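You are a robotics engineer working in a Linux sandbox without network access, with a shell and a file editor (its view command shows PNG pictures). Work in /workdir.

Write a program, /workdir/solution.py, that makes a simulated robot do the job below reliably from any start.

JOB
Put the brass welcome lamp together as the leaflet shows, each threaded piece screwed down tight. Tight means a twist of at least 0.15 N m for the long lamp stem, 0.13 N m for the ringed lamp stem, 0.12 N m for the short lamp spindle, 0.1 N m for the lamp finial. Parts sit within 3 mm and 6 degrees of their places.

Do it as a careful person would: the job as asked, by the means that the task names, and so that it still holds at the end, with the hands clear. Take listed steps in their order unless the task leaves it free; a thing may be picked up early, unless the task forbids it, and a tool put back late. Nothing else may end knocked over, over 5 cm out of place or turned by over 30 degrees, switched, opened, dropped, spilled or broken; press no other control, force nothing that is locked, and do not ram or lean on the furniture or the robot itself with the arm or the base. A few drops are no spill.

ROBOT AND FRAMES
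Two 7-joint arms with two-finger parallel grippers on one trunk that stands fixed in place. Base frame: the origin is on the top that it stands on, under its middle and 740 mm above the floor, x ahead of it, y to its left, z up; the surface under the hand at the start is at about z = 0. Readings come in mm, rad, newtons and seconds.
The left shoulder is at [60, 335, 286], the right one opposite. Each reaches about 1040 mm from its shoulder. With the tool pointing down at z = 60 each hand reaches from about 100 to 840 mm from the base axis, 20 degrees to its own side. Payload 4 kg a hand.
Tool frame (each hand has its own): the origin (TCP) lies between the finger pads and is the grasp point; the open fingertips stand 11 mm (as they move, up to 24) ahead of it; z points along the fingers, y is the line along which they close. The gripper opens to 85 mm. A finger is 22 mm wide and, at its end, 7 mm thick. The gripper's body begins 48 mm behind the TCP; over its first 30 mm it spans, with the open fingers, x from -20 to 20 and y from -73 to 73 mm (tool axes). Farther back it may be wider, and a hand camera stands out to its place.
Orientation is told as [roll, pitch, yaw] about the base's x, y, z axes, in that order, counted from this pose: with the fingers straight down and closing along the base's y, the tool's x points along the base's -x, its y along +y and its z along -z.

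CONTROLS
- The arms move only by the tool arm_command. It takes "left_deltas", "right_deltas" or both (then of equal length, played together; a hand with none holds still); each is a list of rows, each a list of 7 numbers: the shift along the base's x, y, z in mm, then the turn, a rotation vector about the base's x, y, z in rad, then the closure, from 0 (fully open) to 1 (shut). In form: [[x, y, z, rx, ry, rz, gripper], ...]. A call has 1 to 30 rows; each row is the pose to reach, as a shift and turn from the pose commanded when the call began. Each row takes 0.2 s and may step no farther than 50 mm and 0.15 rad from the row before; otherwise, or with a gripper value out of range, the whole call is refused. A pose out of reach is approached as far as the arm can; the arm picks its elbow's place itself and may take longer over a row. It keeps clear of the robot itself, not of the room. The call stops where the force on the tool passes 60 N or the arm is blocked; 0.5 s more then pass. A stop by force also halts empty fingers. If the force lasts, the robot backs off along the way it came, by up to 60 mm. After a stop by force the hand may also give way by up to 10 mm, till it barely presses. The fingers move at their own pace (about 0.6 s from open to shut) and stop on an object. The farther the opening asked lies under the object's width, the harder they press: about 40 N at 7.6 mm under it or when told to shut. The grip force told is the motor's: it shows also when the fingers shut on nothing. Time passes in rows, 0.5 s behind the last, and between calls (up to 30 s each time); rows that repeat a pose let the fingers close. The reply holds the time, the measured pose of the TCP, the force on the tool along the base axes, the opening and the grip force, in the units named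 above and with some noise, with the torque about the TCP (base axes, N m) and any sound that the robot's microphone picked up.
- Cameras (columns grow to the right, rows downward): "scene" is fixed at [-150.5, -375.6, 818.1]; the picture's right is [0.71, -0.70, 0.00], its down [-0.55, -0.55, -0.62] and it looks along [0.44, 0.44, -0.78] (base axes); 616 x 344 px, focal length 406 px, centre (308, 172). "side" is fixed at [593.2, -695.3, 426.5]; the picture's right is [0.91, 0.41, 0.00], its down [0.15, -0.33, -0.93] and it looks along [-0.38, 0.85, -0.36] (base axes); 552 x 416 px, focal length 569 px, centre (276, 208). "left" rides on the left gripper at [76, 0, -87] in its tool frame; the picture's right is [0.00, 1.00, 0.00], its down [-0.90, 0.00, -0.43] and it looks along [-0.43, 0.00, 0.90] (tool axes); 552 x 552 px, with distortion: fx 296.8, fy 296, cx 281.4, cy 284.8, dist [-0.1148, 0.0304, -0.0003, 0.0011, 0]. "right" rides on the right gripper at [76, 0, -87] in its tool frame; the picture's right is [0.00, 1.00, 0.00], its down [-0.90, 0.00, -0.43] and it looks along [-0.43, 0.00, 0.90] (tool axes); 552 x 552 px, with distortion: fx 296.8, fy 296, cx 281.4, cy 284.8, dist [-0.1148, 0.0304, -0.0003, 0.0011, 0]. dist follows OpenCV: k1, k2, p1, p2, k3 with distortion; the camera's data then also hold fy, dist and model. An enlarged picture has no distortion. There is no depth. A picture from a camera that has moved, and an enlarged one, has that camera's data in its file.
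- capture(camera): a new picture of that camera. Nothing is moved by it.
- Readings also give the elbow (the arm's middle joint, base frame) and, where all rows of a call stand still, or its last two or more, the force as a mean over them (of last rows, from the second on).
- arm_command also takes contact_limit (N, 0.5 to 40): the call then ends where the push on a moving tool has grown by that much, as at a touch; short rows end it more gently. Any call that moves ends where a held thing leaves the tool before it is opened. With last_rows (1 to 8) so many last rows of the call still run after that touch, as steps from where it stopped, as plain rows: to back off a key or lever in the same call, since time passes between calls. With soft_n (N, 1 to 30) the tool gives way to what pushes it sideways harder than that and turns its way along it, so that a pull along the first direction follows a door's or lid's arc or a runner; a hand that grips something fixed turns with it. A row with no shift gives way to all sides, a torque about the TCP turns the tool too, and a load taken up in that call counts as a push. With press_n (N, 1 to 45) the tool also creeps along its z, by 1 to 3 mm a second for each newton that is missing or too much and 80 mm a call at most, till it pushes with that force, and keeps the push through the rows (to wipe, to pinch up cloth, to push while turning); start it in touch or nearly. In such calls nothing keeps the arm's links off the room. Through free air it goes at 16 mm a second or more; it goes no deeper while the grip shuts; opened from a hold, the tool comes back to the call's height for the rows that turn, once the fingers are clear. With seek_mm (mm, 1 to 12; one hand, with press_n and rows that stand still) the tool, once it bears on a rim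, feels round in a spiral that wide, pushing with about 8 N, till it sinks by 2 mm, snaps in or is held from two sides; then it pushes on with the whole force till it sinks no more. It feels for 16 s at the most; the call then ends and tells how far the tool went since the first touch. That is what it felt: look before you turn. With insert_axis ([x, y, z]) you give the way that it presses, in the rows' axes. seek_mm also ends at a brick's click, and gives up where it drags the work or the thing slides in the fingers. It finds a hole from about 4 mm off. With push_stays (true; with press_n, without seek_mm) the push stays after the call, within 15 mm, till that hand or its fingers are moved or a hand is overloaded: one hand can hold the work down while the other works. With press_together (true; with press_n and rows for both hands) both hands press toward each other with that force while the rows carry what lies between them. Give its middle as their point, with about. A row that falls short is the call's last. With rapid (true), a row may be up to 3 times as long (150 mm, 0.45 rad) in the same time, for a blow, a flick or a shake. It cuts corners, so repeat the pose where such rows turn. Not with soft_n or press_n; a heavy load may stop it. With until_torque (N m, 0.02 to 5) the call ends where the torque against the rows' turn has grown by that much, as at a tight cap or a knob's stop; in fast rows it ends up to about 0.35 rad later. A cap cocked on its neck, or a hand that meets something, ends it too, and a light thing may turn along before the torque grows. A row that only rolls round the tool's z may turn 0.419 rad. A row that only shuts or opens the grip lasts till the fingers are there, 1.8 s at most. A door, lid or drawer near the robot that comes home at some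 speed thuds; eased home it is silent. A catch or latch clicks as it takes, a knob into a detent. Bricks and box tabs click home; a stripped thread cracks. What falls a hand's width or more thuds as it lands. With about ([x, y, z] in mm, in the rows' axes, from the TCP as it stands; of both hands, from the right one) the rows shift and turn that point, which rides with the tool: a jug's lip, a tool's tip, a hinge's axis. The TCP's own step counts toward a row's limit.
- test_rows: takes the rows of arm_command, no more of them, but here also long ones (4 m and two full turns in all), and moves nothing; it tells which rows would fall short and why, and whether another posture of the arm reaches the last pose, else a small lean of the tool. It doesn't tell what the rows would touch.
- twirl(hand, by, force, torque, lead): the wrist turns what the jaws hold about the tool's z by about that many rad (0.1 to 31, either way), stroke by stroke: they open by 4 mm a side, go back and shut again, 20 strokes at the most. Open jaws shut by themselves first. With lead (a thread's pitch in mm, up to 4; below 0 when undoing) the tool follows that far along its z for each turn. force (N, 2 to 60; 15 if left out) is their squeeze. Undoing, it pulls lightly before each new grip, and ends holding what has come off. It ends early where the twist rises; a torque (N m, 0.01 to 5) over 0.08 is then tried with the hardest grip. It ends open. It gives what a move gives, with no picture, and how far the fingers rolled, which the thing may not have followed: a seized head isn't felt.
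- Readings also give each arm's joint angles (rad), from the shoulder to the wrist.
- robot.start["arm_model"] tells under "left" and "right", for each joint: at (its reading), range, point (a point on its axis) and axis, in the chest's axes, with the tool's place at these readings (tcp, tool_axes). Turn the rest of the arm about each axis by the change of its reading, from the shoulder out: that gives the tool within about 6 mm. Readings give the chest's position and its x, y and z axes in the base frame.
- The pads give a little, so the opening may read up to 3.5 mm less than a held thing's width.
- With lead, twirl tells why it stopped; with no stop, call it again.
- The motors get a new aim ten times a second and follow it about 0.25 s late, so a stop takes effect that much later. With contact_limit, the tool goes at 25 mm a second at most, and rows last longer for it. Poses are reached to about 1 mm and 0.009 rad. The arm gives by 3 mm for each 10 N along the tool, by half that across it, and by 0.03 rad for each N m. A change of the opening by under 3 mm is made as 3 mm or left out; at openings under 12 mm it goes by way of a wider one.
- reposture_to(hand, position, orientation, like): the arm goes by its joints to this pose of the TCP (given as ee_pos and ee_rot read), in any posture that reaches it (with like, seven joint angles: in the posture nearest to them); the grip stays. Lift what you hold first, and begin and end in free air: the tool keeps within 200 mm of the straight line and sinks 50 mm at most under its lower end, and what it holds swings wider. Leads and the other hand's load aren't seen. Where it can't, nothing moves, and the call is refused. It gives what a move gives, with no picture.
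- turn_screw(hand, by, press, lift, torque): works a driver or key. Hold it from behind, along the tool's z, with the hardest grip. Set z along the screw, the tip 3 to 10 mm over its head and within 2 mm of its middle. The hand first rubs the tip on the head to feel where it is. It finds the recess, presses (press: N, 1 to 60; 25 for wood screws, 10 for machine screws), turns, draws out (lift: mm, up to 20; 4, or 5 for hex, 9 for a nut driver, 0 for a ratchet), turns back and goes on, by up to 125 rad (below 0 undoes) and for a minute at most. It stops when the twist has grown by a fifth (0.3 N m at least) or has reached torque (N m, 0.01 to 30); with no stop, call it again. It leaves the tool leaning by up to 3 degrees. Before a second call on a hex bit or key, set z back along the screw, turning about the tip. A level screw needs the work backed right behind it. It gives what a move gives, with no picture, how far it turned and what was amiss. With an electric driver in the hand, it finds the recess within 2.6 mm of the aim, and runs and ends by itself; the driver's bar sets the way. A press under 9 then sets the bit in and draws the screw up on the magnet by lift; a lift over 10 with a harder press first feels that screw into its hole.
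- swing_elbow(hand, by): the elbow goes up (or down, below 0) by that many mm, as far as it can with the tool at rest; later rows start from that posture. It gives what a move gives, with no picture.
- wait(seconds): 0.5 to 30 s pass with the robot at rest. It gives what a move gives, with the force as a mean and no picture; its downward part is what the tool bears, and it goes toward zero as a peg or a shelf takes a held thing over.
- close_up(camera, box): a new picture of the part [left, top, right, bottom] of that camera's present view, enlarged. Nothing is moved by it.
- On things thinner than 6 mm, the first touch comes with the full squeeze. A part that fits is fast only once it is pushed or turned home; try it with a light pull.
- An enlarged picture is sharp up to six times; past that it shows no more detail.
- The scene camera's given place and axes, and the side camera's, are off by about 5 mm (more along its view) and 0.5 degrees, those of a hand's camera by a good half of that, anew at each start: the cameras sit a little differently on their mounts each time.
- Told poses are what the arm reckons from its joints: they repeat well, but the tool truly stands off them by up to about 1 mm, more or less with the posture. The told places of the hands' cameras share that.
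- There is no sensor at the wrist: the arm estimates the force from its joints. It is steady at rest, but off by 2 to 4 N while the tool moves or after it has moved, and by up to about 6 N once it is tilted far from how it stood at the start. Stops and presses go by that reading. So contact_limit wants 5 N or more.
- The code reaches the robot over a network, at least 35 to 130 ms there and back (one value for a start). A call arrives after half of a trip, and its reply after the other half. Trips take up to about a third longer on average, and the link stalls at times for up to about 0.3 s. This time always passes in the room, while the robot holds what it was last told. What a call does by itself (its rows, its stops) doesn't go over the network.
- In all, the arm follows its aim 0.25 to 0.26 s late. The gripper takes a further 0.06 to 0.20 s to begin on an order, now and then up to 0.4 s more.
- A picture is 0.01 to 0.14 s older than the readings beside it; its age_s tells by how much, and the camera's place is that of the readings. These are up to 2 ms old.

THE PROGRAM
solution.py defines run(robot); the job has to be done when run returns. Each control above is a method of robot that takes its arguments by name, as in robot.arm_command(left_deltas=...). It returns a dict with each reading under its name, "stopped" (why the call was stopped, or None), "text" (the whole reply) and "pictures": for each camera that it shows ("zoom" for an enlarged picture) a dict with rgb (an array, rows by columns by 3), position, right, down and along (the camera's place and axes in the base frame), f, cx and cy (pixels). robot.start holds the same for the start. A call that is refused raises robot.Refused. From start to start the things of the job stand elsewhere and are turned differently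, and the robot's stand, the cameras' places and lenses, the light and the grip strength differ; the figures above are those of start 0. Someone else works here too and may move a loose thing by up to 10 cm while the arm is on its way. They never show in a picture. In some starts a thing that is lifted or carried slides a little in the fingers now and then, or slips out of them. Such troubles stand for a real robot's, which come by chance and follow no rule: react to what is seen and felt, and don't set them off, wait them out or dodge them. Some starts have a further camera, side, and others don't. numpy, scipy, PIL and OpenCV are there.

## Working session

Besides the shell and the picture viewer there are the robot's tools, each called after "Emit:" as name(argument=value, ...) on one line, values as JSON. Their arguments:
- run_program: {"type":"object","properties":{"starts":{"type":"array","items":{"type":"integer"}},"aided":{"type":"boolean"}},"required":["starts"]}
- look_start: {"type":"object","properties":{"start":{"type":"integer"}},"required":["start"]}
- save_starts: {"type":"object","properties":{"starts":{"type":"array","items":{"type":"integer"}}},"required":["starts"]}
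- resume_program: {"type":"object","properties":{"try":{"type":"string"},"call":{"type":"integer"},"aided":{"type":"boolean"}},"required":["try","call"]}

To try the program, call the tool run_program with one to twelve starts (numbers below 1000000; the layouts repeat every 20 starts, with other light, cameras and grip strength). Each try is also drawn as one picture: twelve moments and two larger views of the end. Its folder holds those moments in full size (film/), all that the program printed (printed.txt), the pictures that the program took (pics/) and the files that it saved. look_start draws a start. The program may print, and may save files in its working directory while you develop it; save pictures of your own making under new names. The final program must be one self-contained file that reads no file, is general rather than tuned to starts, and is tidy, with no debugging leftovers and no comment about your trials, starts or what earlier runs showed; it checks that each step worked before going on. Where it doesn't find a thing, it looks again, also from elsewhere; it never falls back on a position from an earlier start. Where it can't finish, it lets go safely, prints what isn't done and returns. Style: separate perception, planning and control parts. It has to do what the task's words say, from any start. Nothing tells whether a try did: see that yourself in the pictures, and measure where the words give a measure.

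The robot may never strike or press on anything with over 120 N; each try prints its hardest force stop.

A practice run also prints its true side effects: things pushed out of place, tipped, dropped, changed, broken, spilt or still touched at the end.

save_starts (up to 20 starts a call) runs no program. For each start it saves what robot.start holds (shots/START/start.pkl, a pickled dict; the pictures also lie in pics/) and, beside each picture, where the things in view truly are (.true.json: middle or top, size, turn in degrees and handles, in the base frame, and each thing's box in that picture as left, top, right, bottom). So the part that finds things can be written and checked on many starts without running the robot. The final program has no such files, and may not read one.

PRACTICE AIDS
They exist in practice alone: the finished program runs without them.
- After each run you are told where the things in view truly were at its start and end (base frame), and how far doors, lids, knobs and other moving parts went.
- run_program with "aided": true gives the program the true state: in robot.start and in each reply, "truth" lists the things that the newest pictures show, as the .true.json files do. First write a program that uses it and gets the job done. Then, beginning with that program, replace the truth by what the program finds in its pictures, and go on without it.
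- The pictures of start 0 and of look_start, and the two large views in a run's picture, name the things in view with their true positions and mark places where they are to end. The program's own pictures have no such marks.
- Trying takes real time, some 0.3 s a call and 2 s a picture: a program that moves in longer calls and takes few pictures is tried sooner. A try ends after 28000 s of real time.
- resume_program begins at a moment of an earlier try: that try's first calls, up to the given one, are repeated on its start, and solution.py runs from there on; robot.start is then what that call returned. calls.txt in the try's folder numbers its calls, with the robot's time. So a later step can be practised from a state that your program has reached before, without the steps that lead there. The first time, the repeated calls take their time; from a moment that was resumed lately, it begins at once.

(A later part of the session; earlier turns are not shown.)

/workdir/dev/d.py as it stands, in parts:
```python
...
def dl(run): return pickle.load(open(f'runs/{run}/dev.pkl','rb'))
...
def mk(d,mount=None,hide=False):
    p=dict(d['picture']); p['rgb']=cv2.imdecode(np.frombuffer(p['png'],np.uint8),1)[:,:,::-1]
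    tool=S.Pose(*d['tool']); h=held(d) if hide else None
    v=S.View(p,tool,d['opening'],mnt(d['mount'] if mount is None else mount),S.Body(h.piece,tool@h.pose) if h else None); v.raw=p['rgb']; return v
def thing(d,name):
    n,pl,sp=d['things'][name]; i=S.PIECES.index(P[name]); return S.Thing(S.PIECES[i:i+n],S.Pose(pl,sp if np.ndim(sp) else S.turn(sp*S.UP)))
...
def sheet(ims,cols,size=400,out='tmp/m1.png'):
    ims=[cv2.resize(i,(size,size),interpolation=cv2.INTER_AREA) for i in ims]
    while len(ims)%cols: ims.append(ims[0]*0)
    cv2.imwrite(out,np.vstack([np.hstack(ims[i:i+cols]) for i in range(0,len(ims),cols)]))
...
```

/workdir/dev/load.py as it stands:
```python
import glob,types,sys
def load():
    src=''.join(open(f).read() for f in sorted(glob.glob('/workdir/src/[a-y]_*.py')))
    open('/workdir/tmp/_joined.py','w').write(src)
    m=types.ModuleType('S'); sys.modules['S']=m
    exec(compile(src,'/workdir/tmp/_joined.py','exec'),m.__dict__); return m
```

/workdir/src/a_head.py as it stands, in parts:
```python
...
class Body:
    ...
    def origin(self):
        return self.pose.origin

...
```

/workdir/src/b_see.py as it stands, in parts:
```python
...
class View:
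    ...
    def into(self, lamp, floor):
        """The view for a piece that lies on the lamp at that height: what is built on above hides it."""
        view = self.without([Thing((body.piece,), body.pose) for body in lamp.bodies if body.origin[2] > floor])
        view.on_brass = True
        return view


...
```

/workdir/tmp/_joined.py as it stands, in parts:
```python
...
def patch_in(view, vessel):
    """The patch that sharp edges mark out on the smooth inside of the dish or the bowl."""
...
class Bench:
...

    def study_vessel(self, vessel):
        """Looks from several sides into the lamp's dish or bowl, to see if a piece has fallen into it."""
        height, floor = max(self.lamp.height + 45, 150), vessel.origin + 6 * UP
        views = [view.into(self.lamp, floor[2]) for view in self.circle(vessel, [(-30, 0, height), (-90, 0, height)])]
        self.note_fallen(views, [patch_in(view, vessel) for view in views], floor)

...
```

Emit:
run_program(starts=[0,1,2,4,5,6,8,9], aided=true)

```text
start 0: the program ran to its end; ended at 509 s after 525 calls; force stops 0; side effects: none; picture: runs/027_start0/film.png
truly, at the start (base frame, mm): lamp foot middle [289.0, 28.0, 30.0], turned 164.0 degrees; lamp drip dish middle [445.0, 75.0, 8.0], turned 93.0 degrees; wide lamp collar middle [332.0, -117.0, 6.0], turned -136.0 degrees; lamp oil bowl middle [170.0, -216.0, 12.0], turned 108.0 degrees; small lamp collar middle [160.0, -34.0, 6.0], turned -141.0 degrees; long lamp stem middle [484.0, -119.0, 40.0], turned 27.0 degrees; ringed lamp stem middle [406.0, 307.0, 40.0], turned 130.0 degrees; short lamp spindle middle [236.0, 265.0, 25.0], turned 50.0 degrees; lamp finial middle [181.0, 132.0, 24.0], turned 91.0 degrees; lamp leaflet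 middle [647.0, 52.0, 133.0], turned -92.0 degrees; bell push module middle [360.0, -390.0, 17.0], turned -90.0 degrees
truly, at the end (base frame, mm): lamp foot middle [289.0, 28.0, 30.0], turned 164.0 degrees; lamp drip dish middle [289.0, 28.0, 44.0], turned 68.0 degrees; wide lamp collar middle [332.0, -117.0, 6.0], turned -136.0 degrees; lamp oil bowl middle [170.0, -216.0, 12.0], turned 108.0 degrees; small lamp collar middle [160.0, -34.0, 6.0], turned -141.0 degrees; long lamp stem middle [305.0, 57.0, 76.0], turned -9.0 degrees; ringed lamp stem middle [406.0, 307.0, 40.0], turned 130.0 degrees; short lamp spindle middle [220.0, 260.0, 25.0], turned 36.0 degrees; lamp finial middle [181.0, 132.0, 24.0], turned 91.0 degrees; switch module middle [270.0, -390.0, 17.0], turned -90.0 degrees; switch module middle [270.0, -460.0, 17.0], turned -90.0 degrees; bell push module middle [360.0, -390.0, 17.0], turned -90.0 degrees; pilot light module middle [360.0, -460.0, 16.0], turned -90.0 degrees; switch module middle [270.0, -530.0, 17.0], turned -90.0 degrees; fuse holder module middle [360.0, -530.0, 18.0], turned -90.0 degrees; cover frame middle [455.0, -460.0, 4.0], turned -90.0 degrees
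                                                                                                                                                                                                                                                                                                                                                                                                                                                                                                                                                                                                                                                                                                                                                                                                                                                                                                                                                                                                                                                                                                                                                                                                                                                                                                                                                                                                                                                                                                                                                                                                                                                                                                                                                                                                                                                                                                                                                                                                                                                                                                                                                                                                                                                                                                                                                                                                                                                                                                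                                                          .
END 509.1 lamp drip dish elbows 409 378

start 1: the program ran to its end; ended at 678 s after 515 calls; force stops 0; side effects: none; picture: runs/027_start1/film.png
truly, at the start (base frame, mm): lamp foot middle [259.0, 183.0, 30.0], turned 30.0 degrees; lamp drip dish middle [226.0, 362.0, 8.0], turned -52.0 degrees; wide lamp collar middle [336.0, -13.0, 6.0], turned 101.0 degrees; lamp oil bowl middle [282.0, -186.0, 12.0], turned -59.0 degrees; small lamp collar middle [393.0, 185.0, 6.0], turned 62.0 degrees; long lamp stem middle [430.0, -156.0, 40.0], turned -144.0 degrees; ringed lamp stem middle [377.0, 256.0, 40.0], turned 31.0 degrees; short lamp spindle middle [417.0, 13.0, 25.0], turned -106.0 degrees; lamp finial middle [471.0, 281.0, 24.0], turned 34.0 degrees; lamp leaflet middle [647.0, 47.0, 133.0], turned -86.0 degrees; bell push module middle [360.0, -290.0, 17.0], turned -90.0 degrees; switch module middle [270.0, -290.0, 17.0], turned -90.0 degrees
truly, at the end (base frame, mm): lamp foot middle [259.0, 182.0, 30.0], turned 28.0 degrees; lamp drip dish middle [259.0, 182.0, 43.0], turned -105.0 degrees; wide lamp collar middle [259.0, 182.0, 116.0], turned 95.0 degrees; lamp oil bowl middle [282.0, -186.0, 12.0], turned -59.0 degrees; small lamp collar middle [393.0, 185.0, 6.0], turned 62.0 degrees; long lamp stem middle [259.0, 182.0, 91.0], turned -140.0 degrees; ringed lamp stem middle [263.0, 213.0, 78.0], turned -8.0 degrees; short lamp spindle middle [417.0, 13.0, 25.0], turned -106.0 degrees; lamp finial middle [471.0, 281.0, 24.0], turned 34.0 degrees; switch module middle [270.0, -430.0, 17.0], turned -90.0 degrees; switch module middle [270.0, -360.0, 17.0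], turned -90.0 degrees; fuse holder module middle [360.0, -430.0, 18.0], turned -90.0 degrees; pilot light module middle [360.0, -360.0, 16.0], turned -90.0 degrees; switch module middle [270.0, -290.0, 17.0], turned -90.0 degrees; bell push module middle [360.0, -290.0, 17.0], turned -90.0 degrees; lamp leaflet middle [647.0, 47.0, 133.0], turned -86.0 degrees
                                                                                                                                                                                                                                                                                                                                                                                                                                                                                                                                                                                                                                                                                                                                                                                                                                                                                                                                                                                                                                                                                                                                                                                                                                                                                                                                                                                                                                                                                                                                                                                                                                                                                                                                                                                                                                                                                                                                                                                                                                                                                                                   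                                                                                                                                                                                                                                                                                                                                                                                                                                     .
END 677.6 wide lamp collar elbows 477 626

start 2: the program ran to its end; ended at 1324 s after 741 calls; force stops 0; side effects: none; picture: runs/027_start2/film.png
truly, at the start (base frame, mm): lamp foot middle [295.0, -69.0, 30.0], turned -91.0 degrees; lamp drip dish middle [340.0, 97.0, 8.0], turned -148.0 degrees; wide lamp collar middle [131.0, -87.0, 6.0], turned -50.0 degrees; lamp oil bowl middle [237.0, -261.0, 12.0], turned -127.0 degrees; small lamp collar middle [307.0, 350.0, 6.0], turned -134.0 degrees; long lamp stem middle [85.0, 41.0, 40.0], turned 144.0 degrees; ringed lamp stem middle [257.0, 231.0, 40.0], turned -92.0 degrees; short lamp spindle middle [226.0, 181.0, 25.0], turned 154.0 degrees; lamp finial middle [391.0, -102.0, 24.0], turned 50.0 degrees; lamp leaflet middle [552.0, 50.0, 133.0], turned -87.0 degrees; bell push module middle [260.0, -390.0, 17.0], turned -90.0 degrees; cover frame middle [355.0, -460.0, 4.0], turned -90.0 degrees
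truly, at the end (base frame, mm): lamp foot middle [295.0, -69.0, 30.0], turned -91.0 degrees; lamp drip dish middle [295.0, -70.0, 43.0], turned -162.0 degrees; wide lamp collar middle [296.0, -70.0, 116.0], turned -97.0 degrees; lamp oil bowl middle [296.0, -64.0, 181.0], turned 160.0 degrees; small lamp collar middle [295.0, -70.0, 227.0], turned 172.0 degrees; long lamp stem middle [295.0, -69.0, 91.0], turned 80.0 degrees; ringed lamp stem middle [295.0, -69.0, 162.0], turned 77.0 degrees; short lamp spindle middle [295.0, -69.0, 217.0], turned 96.0 degrees; lamp finial middle [284.0, -50.0, 188.0], turned -74.0 degrees; lamp leaflet middle [552.0, 50.0, 133.0], turned -87.0 degrees; bell push module middle [260.0, -390.0, 17.0], turned -90.0 degrees; pilot light module middle [260.0, -460.0, 16.0], turned -90.0 degrees; switch module middle [170.0, -390.0, 17.0], turned -90.0 degrees; switch module middle [170.0, -460.0, 17.0], turned -90.0 degrees; fuse holder module middle [260.0, -530.0, 18.0], turned -90.0 degrees; cover frame middle [355.0, -460.0, 4.0], turned -90.0 degrees
                                                                                                                                                                                                                                                                                                                                                                                                                                                                                                                                                                                                                                                                                                                                                                                                                                                                                                                                                                                                                                                                                                                                                                                                                                                                                                                                               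                                                                                                                                                                                                                                                                                                                                                                                                                                                                                                                                                                                                                                                                                                                                                                                                                                                                                                                                                                                                                                                                                                                                                                                                       .
END 1324.2 small lamp collar elbows 461 538

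start 4: the program ran to its end; ended at 491 s after 478 calls; force stops 0; side effects: none; picture: runs/027_start4/film.png
truly, at the start (base frame, mm): lamp foot middle [219.0, 105.0, 30.0], turned 52.0 degrees; lamp drip dish middle [262.0, 372.0, 8.0], turned 43.0 degrees; wide lamp collar middle [286.0, -176.0, 6.0], turned -59.0 degrees; lamp oil bowl middle [451.0, -15.0, 12.0], turned 87.0 degrees; small lamp collar middle [407.0, 358.0, 6.0], turned 99.0 degrees; long lamp stem middle [419.0, -163.0, 40.0], turned -76.0 degrees; ringed lamp stem middle [492.0, 284.0, 40.0], turned -62.0 degrees; short lamp spindle middle [208.0, 250.0, 25.0], turned -147.0 degrees; lamp finial middle [371.0, 92.0, 24.0], turned 109.0 degrees; lamp leaflet middle [665.0, 110.0, 133.0], turned -90.0 degrees; bell push module middle [360.0, -340.0, 17.0], turned -90.0 degrees
truly, at the end (base frame, mm): lamp foot middle [219.0, 106.0, 30.0], turned 52.0 degrees; lamp drip dish middle [219.0, 105.0, 44.0], turned -26.0 degrees; wide lamp collar middle [286.0, -176.0, 6.0], turned -59.0 degrees; lamp oil bowl middle [451.0, -15.0, 12.0], turned 87.0 degrees; small lamp collar middle [407.0, 358.0, 6.0], turned 99.0 degrees; long lamp stem middle [233.0, 135.0, 76.0], turned -95.0 degrees; ringed lamp stem middle [492.0, 284.0, 40.0], turned -62.0 degrees; short lamp spindle middle [208.0, 250.0, 25.0], turned -147.0 degrees; lamp finial middle [371.0, 92.0, 24.0], turned 109.0 degrees; switch module middle [270.0, -410.0, 17.0], turned -90.0 degrees; switch module middle [270.0, -340.0, 17.0], turned -90.0 degrees; pilot light module middle [360.0, -410.0, 16.0], turned -90.0 degrees; switch module middle [270.0, -480.0, 17.0], turned -90.0 degrees; bell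 push module middle [360.0, -340.0, 17.0], turned -90.0 degrees; fuse holder module middle [360.0, -480.0, 18.0], turned -90.0 degrees; cover frame middle [455.0, -410.0, 4.0], turned -90.0 degrees
                                                                                                                                                                                                                                                                                                                                                                                                                                                                                                                                                                                                                                                                                                                                                                                                                                                                                                                                                                                                                                                                                                                                                                                                                                                                                                                                                                                                                                                                                                                                                                                                                                                                                                                                                                                                                                                                                                                                                                                                                                                                                                                                                                                                                                                                                          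                                                                                                                                                                                                                                                                .
END 490.6 lamp drip dish elbows 450 359

start 5: the program ran to its end; ended at 1351 s after 567 calls; force stops 0; side effects: none; picture: runs/027_start5/film.png
truly, at the start (base frame, mm): lamp foot middle [331.0, 178.0, 30.0], turned 116.0 degrees; lamp drip dish middle [145.0, 78.0, 8.0], turned 104.0 degrees; wide lamp collar middle [148.0, -114.0, 6.0], turned -148.0 degrees; lamp oil bowl middle [433.0, -127.0, 12.0], turned -87.0 degrees; small lamp collar middle [460.0, 172.0, 6.0], turned 84.0 degrees; long lamp stem middle [401.0, 55.0, 40.0], turned 80.0 degrees; ringed lamp stem middle [472.0, 85.0, 40.0], turned 159.0 degrees; short lamp spindle middle [354.0, 351.0, 25.0], turned -156.0 degrees; lamp finial middle [281.0, 39.0, 24.0], turned -103.0 degrees; bell push module middle [360.0, -290.0, 17.0], turned -90.0 degrees; switch module middle [270.0, -290.0, 17.0], turned -90.0 degrees; cover frame middle [455.0, -360.0, 4.0], turned -90.0 degrees; pilot light module middle [360.0, -360.0, 16.0], turned -90.0 degrees; lamp leaflet middle [657.0, 177.0, 133.0], turned -87.0 degrees; switch module middle [270.0, -360.0, 17.0], turned -90.0 degrees; fuse holder module middle [360.0, -430.0, 18.0], turned -90.0 degrees
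truly, at the end (base frame, mm): lamp foot middle [331.0, 178.0, 30.0], turned 116.0 degrees; lamp drip dish middle [330.0, 179.0, 43.0], turned 91.0 degrees; wide lamp collar middle [331.0, 178.0, 116.0], turned -104.0 degrees; lamp oil bowl middle [327.0, 177.0, 181.0], turned -73.0 degrees; small lamp collar middle [332.0, 179.0, 227.0], turned -159.0 degrees; long lamp stem middle [331.0, 178.0, 91.0], turned 81.0 degrees; ringed lamp stem middle [331.0, 178.0, 162.0], turned 168.0 degrees; short lamp spindle middle [331.0, 178.0, 217.0], turned 142.0 degrees; lamp finial middle [331.0, 178.0, 256.0], turned -137.0 degrees; switch module middle [270.0, -430.0, 17.0], turned -90.0 degrees; switch module middle [270.0, -360.0, 17.0], turned -90.0 degrees; fuse holder module middle [360.0, -430.0, 18.0], turned -90.0 degrees; pilot light module middle [360.0, -360.0, 16.0], turned -90.0 degrees; switch module middle [270.0, -290.0, 17.0], turned -90.0 degrees; bell push module middle [360.0, -290.0, 17.0], turned -90.0 degrees; switchboard box middle [350.0, -595.0, 20.0], turned -90.0 degrees
                                                                                                                                                                                                                                                                                                                                                                                                                                                                                                                                                                                                                                                                                                                                                                                                                                                                                                                                                                                                                                                                                                                                                                                                                                                                                                                                     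                                                                                                                                                                                                                                                                                                                                                                                                                                                                                                                                                                                                                                                                                                                                                                                                                                                                                                                                                                                                                                                                                                                                                                                                                       .
END 1350.7 lamp finial elbows 464 355

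start 6: the program ran to its end; ended at 547 s after 346 calls; force stops 0; side effects: none; picture: runs/027_start6/film.png
truly, at the start (base frame, mm): lamp foot middle [250.0, -18.0, 30.0], turned 84.0 degrees; lamp drip dish middle [262.0, 159.0, 8.0], turned -40.0 degrees; wide lamp collar middle [474.0, -9.0, 6.0], turned 97.0 degrees; lamp oil bowl middle [259.0, -197.0, 12.0], turned 92.0 degrees; small lamp collar middle [366.0, 42.0, 6.0], turned -5.0 degrees; long lamp stem middle [102.0, -3.0, 40.0], turned -150.0 degrees; ringed lamp stem middle [467.0, -123.0, 40.0], turned 67.0 degrees; short lamp spindle middle [420.0, 286.0, 25.0], turned 83.0 degrees; lamp finial middle [360.0, -73.0, 24.0], turned 71.0 degrees; lamp leaflet middle [650.0, -1.0, 133.0], turned -91.0 degrees; bell push module middle [360.0, -390.0, 17.0], turned -90.0 degrees; cover frame middle [455.0, -460.0, 4.0], turned -90.0 degrees; pilot light module middle [360.0, -460.0, 16.0], turned -90.0 degrees; switch module middle [270.0, -390.0, 17.0], turned -90.0 degrees; switch module middle [270.0, -460.0, 17.0], turned -90.0 degrees; fuse holder module middle [360.0, -530.0, 18.0], turned -90.0 degrees
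truly, at the end (base frame, mm): lamp foot middle [250.0, -18.0, 30.0], turned 83.0 degrees; lamp drip dish middle [250.0, -18.0, 43.0], turned -58.0 degrees; wide lamp collar middle [250.0, -19.0, 116.0], turned -169.0 degrees; lamp oil bowl middle [259.0, -197.0, 12.0], turned 92.0 degrees; small lamp collar middle [366.0, 42.0, 6.0], turned -5.0 degrees; long lamp stem middle [250.0, -18.0, 91.0], turned -154.0 degrees; ringed lamp stem middle [272.0, 12.0, 83.0], turned 34.0 degrees; short lamp spindle middle [420.0, 286.0, 25.0], turned 83.0 degrees; lamp finial middle [360.0, -73.0, 24.0], turned 71.0 degrees; switch module middle [270.0, -390.0, 17.0], turned -90.0 degrees; switch module middle [270.0, -460.0, 17.0], turned -90.0 degrees; bell push module middle [360.0, -390.0, 17.0], turned -90.0 degrees; pilot light module middle [360.0, -460.0, 16.0], turned -90.0 degrees; switch module middle [270.0, -530.0, 17.0], turned -90.0 degrees; fuse holder module middle [360.0, -530.0, 18.0], turned -90.0 degrees; cover frame middle [455.0, -460.0, 4.0], turned -90.0 degrees
                                                                                                                                                                                                                                                                                                                                                                                                                                                                                                                                                                                                                                                                                                                                                                                                                                                                                                                                                                                                                                                                                                                                                                                                                                                                                                                                                      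                                                                                                                                                                                                                                                                                                                                                                                                                                                                                                                                                                                                                                                                                                                                                                                                                                                                                                                                                                                                                                                                                                                                                                                                  .
END 546.8 wide lamp collar elbows 374 547

start 8: the program ran to its end; ended at 742 s after 599 calls; force stops 0; side effects: none; picture: runs/027_start8/film.png
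truly, at the start (base frame, mm): lamp foot middle [215.0, -82.0, 30.0], turned -92.0 degrees; lamp drip dish middle [231.0, 170.0, 8.0], turned 123.0 degrees; wide lamp collar middle [154.0, -193.0, 6.0], turned 105.0 degrees; lamp oil bowl middle [300.0, -234.0, 12.0], turned 132.0 degrees; small lamp collar middle [391.0, -61.0, 6.0], turned 104.0 degrees; long lamp stem middle [80.0, -99.0, 40.0], turned -144.0 degrees; ringed lamp stem middle [228.0, 23.0, 40.0], turned -149.0 degrees; short lamp spindle middle [277.0, 34.0, 25.0], turned 90.0 degrees; lamp finial middle [352.0, -10.0, 24.0], turned 97.0 degrees; lamp leaflet middle [536.0, -91.0, 133.0], turned -89.0 degrees; bell push module middle [260.0, -490.0, 17.0], turned -90.0 degrees; cover frame middle [355.0, -560.0, 4.0], turned -90.0 degrees; pilot light module middle [260.0, -560.0, 16.0], turned -90.0 degrees; switch module middle [170.0, -490.0, 17.0], turned -90.0 degrees
truly, at the end (base frame, mm): lamp foot middle [215.0, -82.0, 30.0], turned -92.0 degrees; lamp drip dish middle [215.0, -82.0, 45.0], turned 91.0 degrees; wide lamp collar middle [154.0, -193.0, 6.0], turned 105.0 degrees; lamp oil bowl middle [300.0, -234.0, 12.0], turned 132.0 degrees; small lamp collar middle [391.0, -61.0, 6.0], turned 104.0 degrees; long lamp stem middle [179.0, -79.0, 79.0], turned -106.0 degrees; ringed lamp stem middle [228.0, 23.0, 40.0], turned -149.0 degrees; short lamp spindle middle [277.0, 34.0, 25.0], turned 90.0 degrees; lamp finial middle [352.0, -10.0, 24.0], turned 97.0 degrees; bell push module middle [260.0, -490.0, 17.0], turned -90.0 degrees; switch module middle [170.0, -490.0, 17.0], turned -90.0 degrees; pilot light module middle [260.0, -560.0, 16.0], turned -90.0 degrees; switch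 module middle [170.0, -560.0, 17.0], turned -90.0 degrees; cover frame middle [355.0, -560.0, 4.0], turned -90.0 degrees; fuse holder module middle [260.0, -630.0, 18.0], turned -90.0 degrees
                                                                                                                                                                                                                                                                                                                                                                                                                                                                                                                                                                                                                                                                                                                                                                                                                                                                                                                                                                                                                                                                                                                                                                                                                                                                                                                                                                                                                                                                                                                                                                                                                                                                                                                                                                                                                                                                                                                                                                                                                                                                                                                                                                                                                                                                                               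                                                                                                                                                                                                                                                           .
END 741.8 lamp drip dish elbows 485 608

start 9: the program ran to its end; ended at 766 s after 566 calls; force stops 0; side effects: none; picture: runs/027_start9/film.png
truly, at the start (base frame, mm): lamp foot middle [322.0, 63.0, 30.0], turned -159.0 degrees; lamp drip dish middle [260.0, 358.0, 8.0], turned 53.0 degrees; wide lamp collar middle [255.0, -111.0, 6.0], turned -98.0 degrees; lamp oil bowl middle [422.0, -104.0, 12.0], turned 23.0 degrees; small lamp collar middle [469.0, 225.0, 6.0], turned -128.0 degrees; long lamp stem middle [511.0, 20.0, 40.0], turned -3.0 degrees; ringed lamp stem middle [378.0, 244.0, 40.0], turned 19.0 degrees; short lamp spindle middle [457.0, 368.0, 25.0], turned 177.0 degrees; lamp finial middle [454.0, 23.0, 24.0], turned -103.0 degrees; lamp leaflet middle [657.0, -14.0, 133.0], turned -88.0 degrees; bell push module middle [360.0, -340.0, 17.0], turned -90.0 degrees; switch module middle [270.0, -340.0, 17.0], turned -90.0 degrees; cover frame middle [455.0, -410.0, 4.0], turned -90.0 degrees; pilot light module middle [360.0, -410.0, 16.0], turned -90.0 degrees
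truly, at the end (base frame, mm): lamp foot middle [322.0, 63.0, 30.0], turned -163.0 degrees; lamp drip dish middle [323.0, 63.0, 43.0], turned 3.0 degrees; wide lamp collar middle [323.0, 62.0, 116.0], turned 61.0 degrees; lamp oil bowl middle [422.0, -104.0, 12.0], turned 23.0 degrees; small lamp collar middle [469.0, 225.0, 6.0], turned -128.0 degrees; long lamp stem middle [322.0, 63.0, 91.0], turned 105.0 degrees; ringed lamp stem middle [333.0, 89.0, 78.0], turned 0.0 degrees; short lamp spindle middle [457.0, 368.0, 25.0], turned 177.0 degrees; lamp finial middle [454.0, 23.0, 24.0], turned -103.0 degrees; lamp leaflet middle [657.0, -14.0, 133.0], turned -88.0 degrees; switch module middle [270.0, -410.0, 17.0], turned -90.0 degrees; switch module middle [270.0, -340.0, 17.0], turned -90.0 degrees; pilot light module middle [360.0, -410.0, 16.0], turned -90.0 degrees; switch module middle [270.0, -480.0, 17.0], turned -90.0 degrees; bell push module middle [360.0, -340.0, 17.0], turned -90.0 degrees; fuse holder module middle [360.0, -480.0, 18.0], turned -90.0 degrees
                                                                                                                                                                                                                                                                                                                                                                                                                                                                                                                                                                                                                                                                                                                                                                                                                                                                                                                                                                                                                                                                                                                                                                                                                                                                                                                                                       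                                                                                                                                                                                                                                                                                                                                                                                                                                                                                                                                                                                                                                                                                                                                                                                                                                                                                                                                                                                                                                                                                                                                                                                                 .
END 765.5 wide lamp collar elbows 518 526
```

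```bash
cd /workdir && for s in 0 1 2 4 5 6 8 9; do echo "== $s"; awk '/FORCED/{f=1} f' runs/027_start$s/printed.txt | grep -E "FORCED|FELL|Setback|rescue|BUG|stopped|REFUSED" | cut -c1-170 | sed 's/lamp //g' | head -9; done
```

```text
== 0
FORCED DROP long stem gap 37
Setback: the long stem has slipped out of the hand
Setback: the foot is not where it was
Setback: the foot is not where it was
Setback: the foot is not where it was
Setback: the foot is not where it was
Setback: the foot is not where it was
== 1
FORCED DROP ringed stem gap 47
Setback: the ringed stem has slipped out of the hand
[678 v152] search FELL ringed stem truth [263.0, 213.0, 78.0] [28.0, 28.0, 80.0] mine MISSING
== 2
FORCED DROP finial gap 35
Setback: the finial has slipped out of the hand
[1324 v171] search FELL finial truth [284.0, -50.0, 188.0] [24.0, 24.0, 47.0] mine MISSING
== 4
FORCED DROP long stem gap 27
Setback: the long stem has slipped out of the hand
Setback: the foot is not where it was
Setback: the foot is not where it was
Setback: the foot is not where it was
Setback: the foot is not where it was
Setback: the foot is not where it was
== 5
FORCED DROP small collar gap 50
Setback: the small collar has slipped out of the hand
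[907 v77] search FELL small collar truth [388.0, 528.0, 6.0] [36.0, 36.0, 11.0] mine [389.2, 527.6, 5.5] axis [0.0, 0.0, 1.0] r 354
FORCED DROP finial gap 17
Setback: the finial has slipped out of the hand
[1004 v94] search FELL finial truth [102.0, -83.0, 12.0] [24.0, 24.0, 47.0] mine [102.8, -83.1, 11.2] axis [0.95, -0.3, 0.05] r 351
== 6
FORCED DROP wide collar gap 17
Setback: the wide collar has slipped out of the hand
[306 v52] search FELL wide collar truth [254.0, -99.0, 6.0] [50.0, 50.0, 12.0] mine [253.4, -99.7, 6.0] axis [0.0, 0.0, 1.0] r 81
FORCED DROP ringed stem gap 53
Setback: the ringed stem has slipped out of the hand
[508 v95] search FELL ringed stem truth [272.0, 12.0, 83.0] [28.0, 28.0, 80.0] mine [278.6, 21.3, 40.0] axis [0.0, 0.0, 1.0] r 49
[508 v95] rescue ringed stem False
Setback: the ringed stem was out of reach
[517 v95] rescue ringed stem False
== 8
FORCED DROP long stem gap 46
Setback: the long stem has slipped out of the hand
[707 v212] search FELL long stem truth [179.0, -79.0, 79.0] [32.0, 32.0, 80.0] mine [169.3, -81.3, 40.0] axis [0.0, 0.0, 1.0] r 46
[707 v212] rescue long stem False
Setback: the long stem was out of reach
[707 v212] rescue long stem False
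Setback: the long stem was out of reach
[707 v212] rescue long stem False
Setback: the long stem was out of reach
== 9
FORCED DROP wide collar gap 58
Setback: the wide collar has slipped out of the hand
[379 v53] search FELL wide collar truth [232.0, 33.0, 6.0] [50.0, 50.0, 12.0] mine [232.7, 31.7, 6.0] axis [0.0, 0.0, 1.0] r 96
FORCED DROP ringed stem gap 39
Setback: the ringed stem has slipped out of the hand
[766 v167] search FELL ringed stem truth [333.0, 89.0, 78.0] [28.0, 28.0, 80.0] mine MISSING
```

```bash
cd /workdir && awk '/FORCED/{f=1} f' runs/027_start0/printed.txt | grep -v "swing" | cut -c1-130 | sed 's/lamp //g' | head -24; for s in 1 2 9; do echo == $s; grep -B7 "study_vessel" runs/027_start$s/printed.txt | grep -v swing | cut -c1-130 | head -9; done
cat > tmp/v.py <<'E'
import sys; sys.path.insert(0,'dev')
from d import *
ims=[]
for run in ('027_start1','027_start2','027_start9'):
    D=dl(run); V=D['views']
    c=[(i,d) for i,d in enumerate(V) if 'study_vessel' in d['tag'] and 'calib' not in d['tag']][:6]
    lamp=thing(c[0][1],'lamp foot'); vessel=[b for b in lamp.bodies if b.piece in (S.DISH,S.BOWL)][-1]
    for i,d in c:
        v=mk(d).into(lamp,vessel.origin[2]+6); p=S.patch_in(v,vessel)
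        im=np.clip(v.raw[:,:,::-1]*1.3,0,255).astype(np.uint8); im[v.hidden>0]//=2
        im[np.hypot(*np.gradient(v.shade))>.03]=(255,255,0)
        cv2.drawContours(im,cv2.findContours(p.astype(np.uint8),0,1)[0],-1,(0,0,255),3); ims.append(im)
    while len(ims)%6: ims.append(ims[0]*0)
sheet(ims,6,250)
E
python3 tmp/v.py
```

```text
FORCED DROP long stem gap 37
Setback: the long stem has slipped out of the hand
[167 v47] look_around strays [[286.0, 26.0]]
[196 v53] study [286.0, 26.0, 10.0] -> missing ['foot', 'long stem']
[199 v57] look_around strays [[283.0, 32.0]]
[202 v61] look_around strays [[296.0, 18.0]]
[205 v65] look_around strays [[292.0, 23.0]]
[207 v69] look_around strays [[285.0, 23.0]]
[209 v73] look_around strays [[282.0, 29.0]]
[254 v94] look_around strays [[453.0, -383.0], [345.0, -413.0]]
Setback: the foot is not where it was
[318 v119] look_around strays [[425.0, -428.0], [321.0, 119.0]]
Setback: the foot is not where it was
[366 v141] look_around strays [[426.0, -428.0], [321.0, 119.0]]
Setback: the foot is not where it was
[424 v166] look_around strays [[424.0, -428.0], [320.0, 119.0]]
Setback: the foot is not where it was
[483 v191] look_around strays [[424.0, -427.0], [321.0, 119.0]]
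Setback: the foot is not where it was
Not done: long stem, wide collar, ringed stem, oil bowl, short spindle, small collar, finial
.                                                                                                                                 
END 509.1 drip dish elbows 409 378
== 1
[646 v141] look_around strays [[459.0, -336.0]]
DEV identify ringed lamp stem 0.48 0.42 0.3 0.59 193 [246.1 233.6  48.3] [ 0.55 -0.71  0.44]
DEV identify ringed lamp stem 0.47 0.5 0.19 0.44 148 [285.4 198.3  59.5] [-0.87  0.47 -0.14]
DEV identify ringed lamp stem 0.47 0.41 0.24 0.59 176 [291.6 190.2  66.8] [-0.88  0.48 -0.07]
DEV identify ringed lamp stem 0.47 0.46 0.25 0.71 202 [230.7 211.7  62.3] [ 0.99 -0.05 -0.11]
DEV identify ringed lamp stem 0.45 0.42 0.14 0.51 110 [283.4 198.5  59.1] [-0.98  0.14 -0.16]
[678 v152] study_vessel lamp drip dish -> missing ['ringed lamp stem']
== 2
DEV identify lamp finial 0.33 0.33 0.49 0.69 254 [290.9 -44.3 189.1] [-0.78 -0.63 -0.02]
DEV identify lamp finial 0.32 0.12 0.22 0.3 122 [289.2 -44.7 187.7] [0.06 0.55 0.83]
DEV identify lamp finial 0.31 0.33 0.54 0.75 289 [265.9 -65.1 189. ] [ 0.77  0.64 -0.01]
DEV identify lamp finial 0.31 0.26 0.44 0.65 232 [271.1 -64.8 193.1] [ 0.44  0.86 -0.24]
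DEV identify lamp finial 0.3 0.28 0.41 0.77 209 [281.1 -46.6 199.5] [-0.39 -0.69 -0.61]
[1293 v165] study_vessel lamp oil bowl -> missing ['lamp finial']
[1324 v171] study_vessel lamp drip dish -> missing ['lamp finial']
== 9
DEV identify ringed lamp stem 0.25 0.23 0.25 0.58 216 [371.6  46.2  67.3] [-0.63  0.74 -0.24]
DEV identify ringed lamp stem 0.24 0.24 0.16 0.42 161 [342.7 100.6  52.9] [ 0.48 -0.88  0.04]
DEV identify ringed lamp stem 0.23 0.25 0.19 0.5 170 [330.6  92.3  60.6] [ 0.61 -0.79 -0.06]
DEV identify ringed lamp stem 0.23 0.23 0.27 0.64 226 [376.1  54.2  59.3] [-0.83  0.56 -0.05]
DEV identify ringed lamp stem 0.22 0.2 0.28 0.71 265 [361.4  36.3  56. ] [-0.34  0.94 -0.04]
[766 v167] study_vessel lamp drip dish -> missing ['ringed lamp stem']
```

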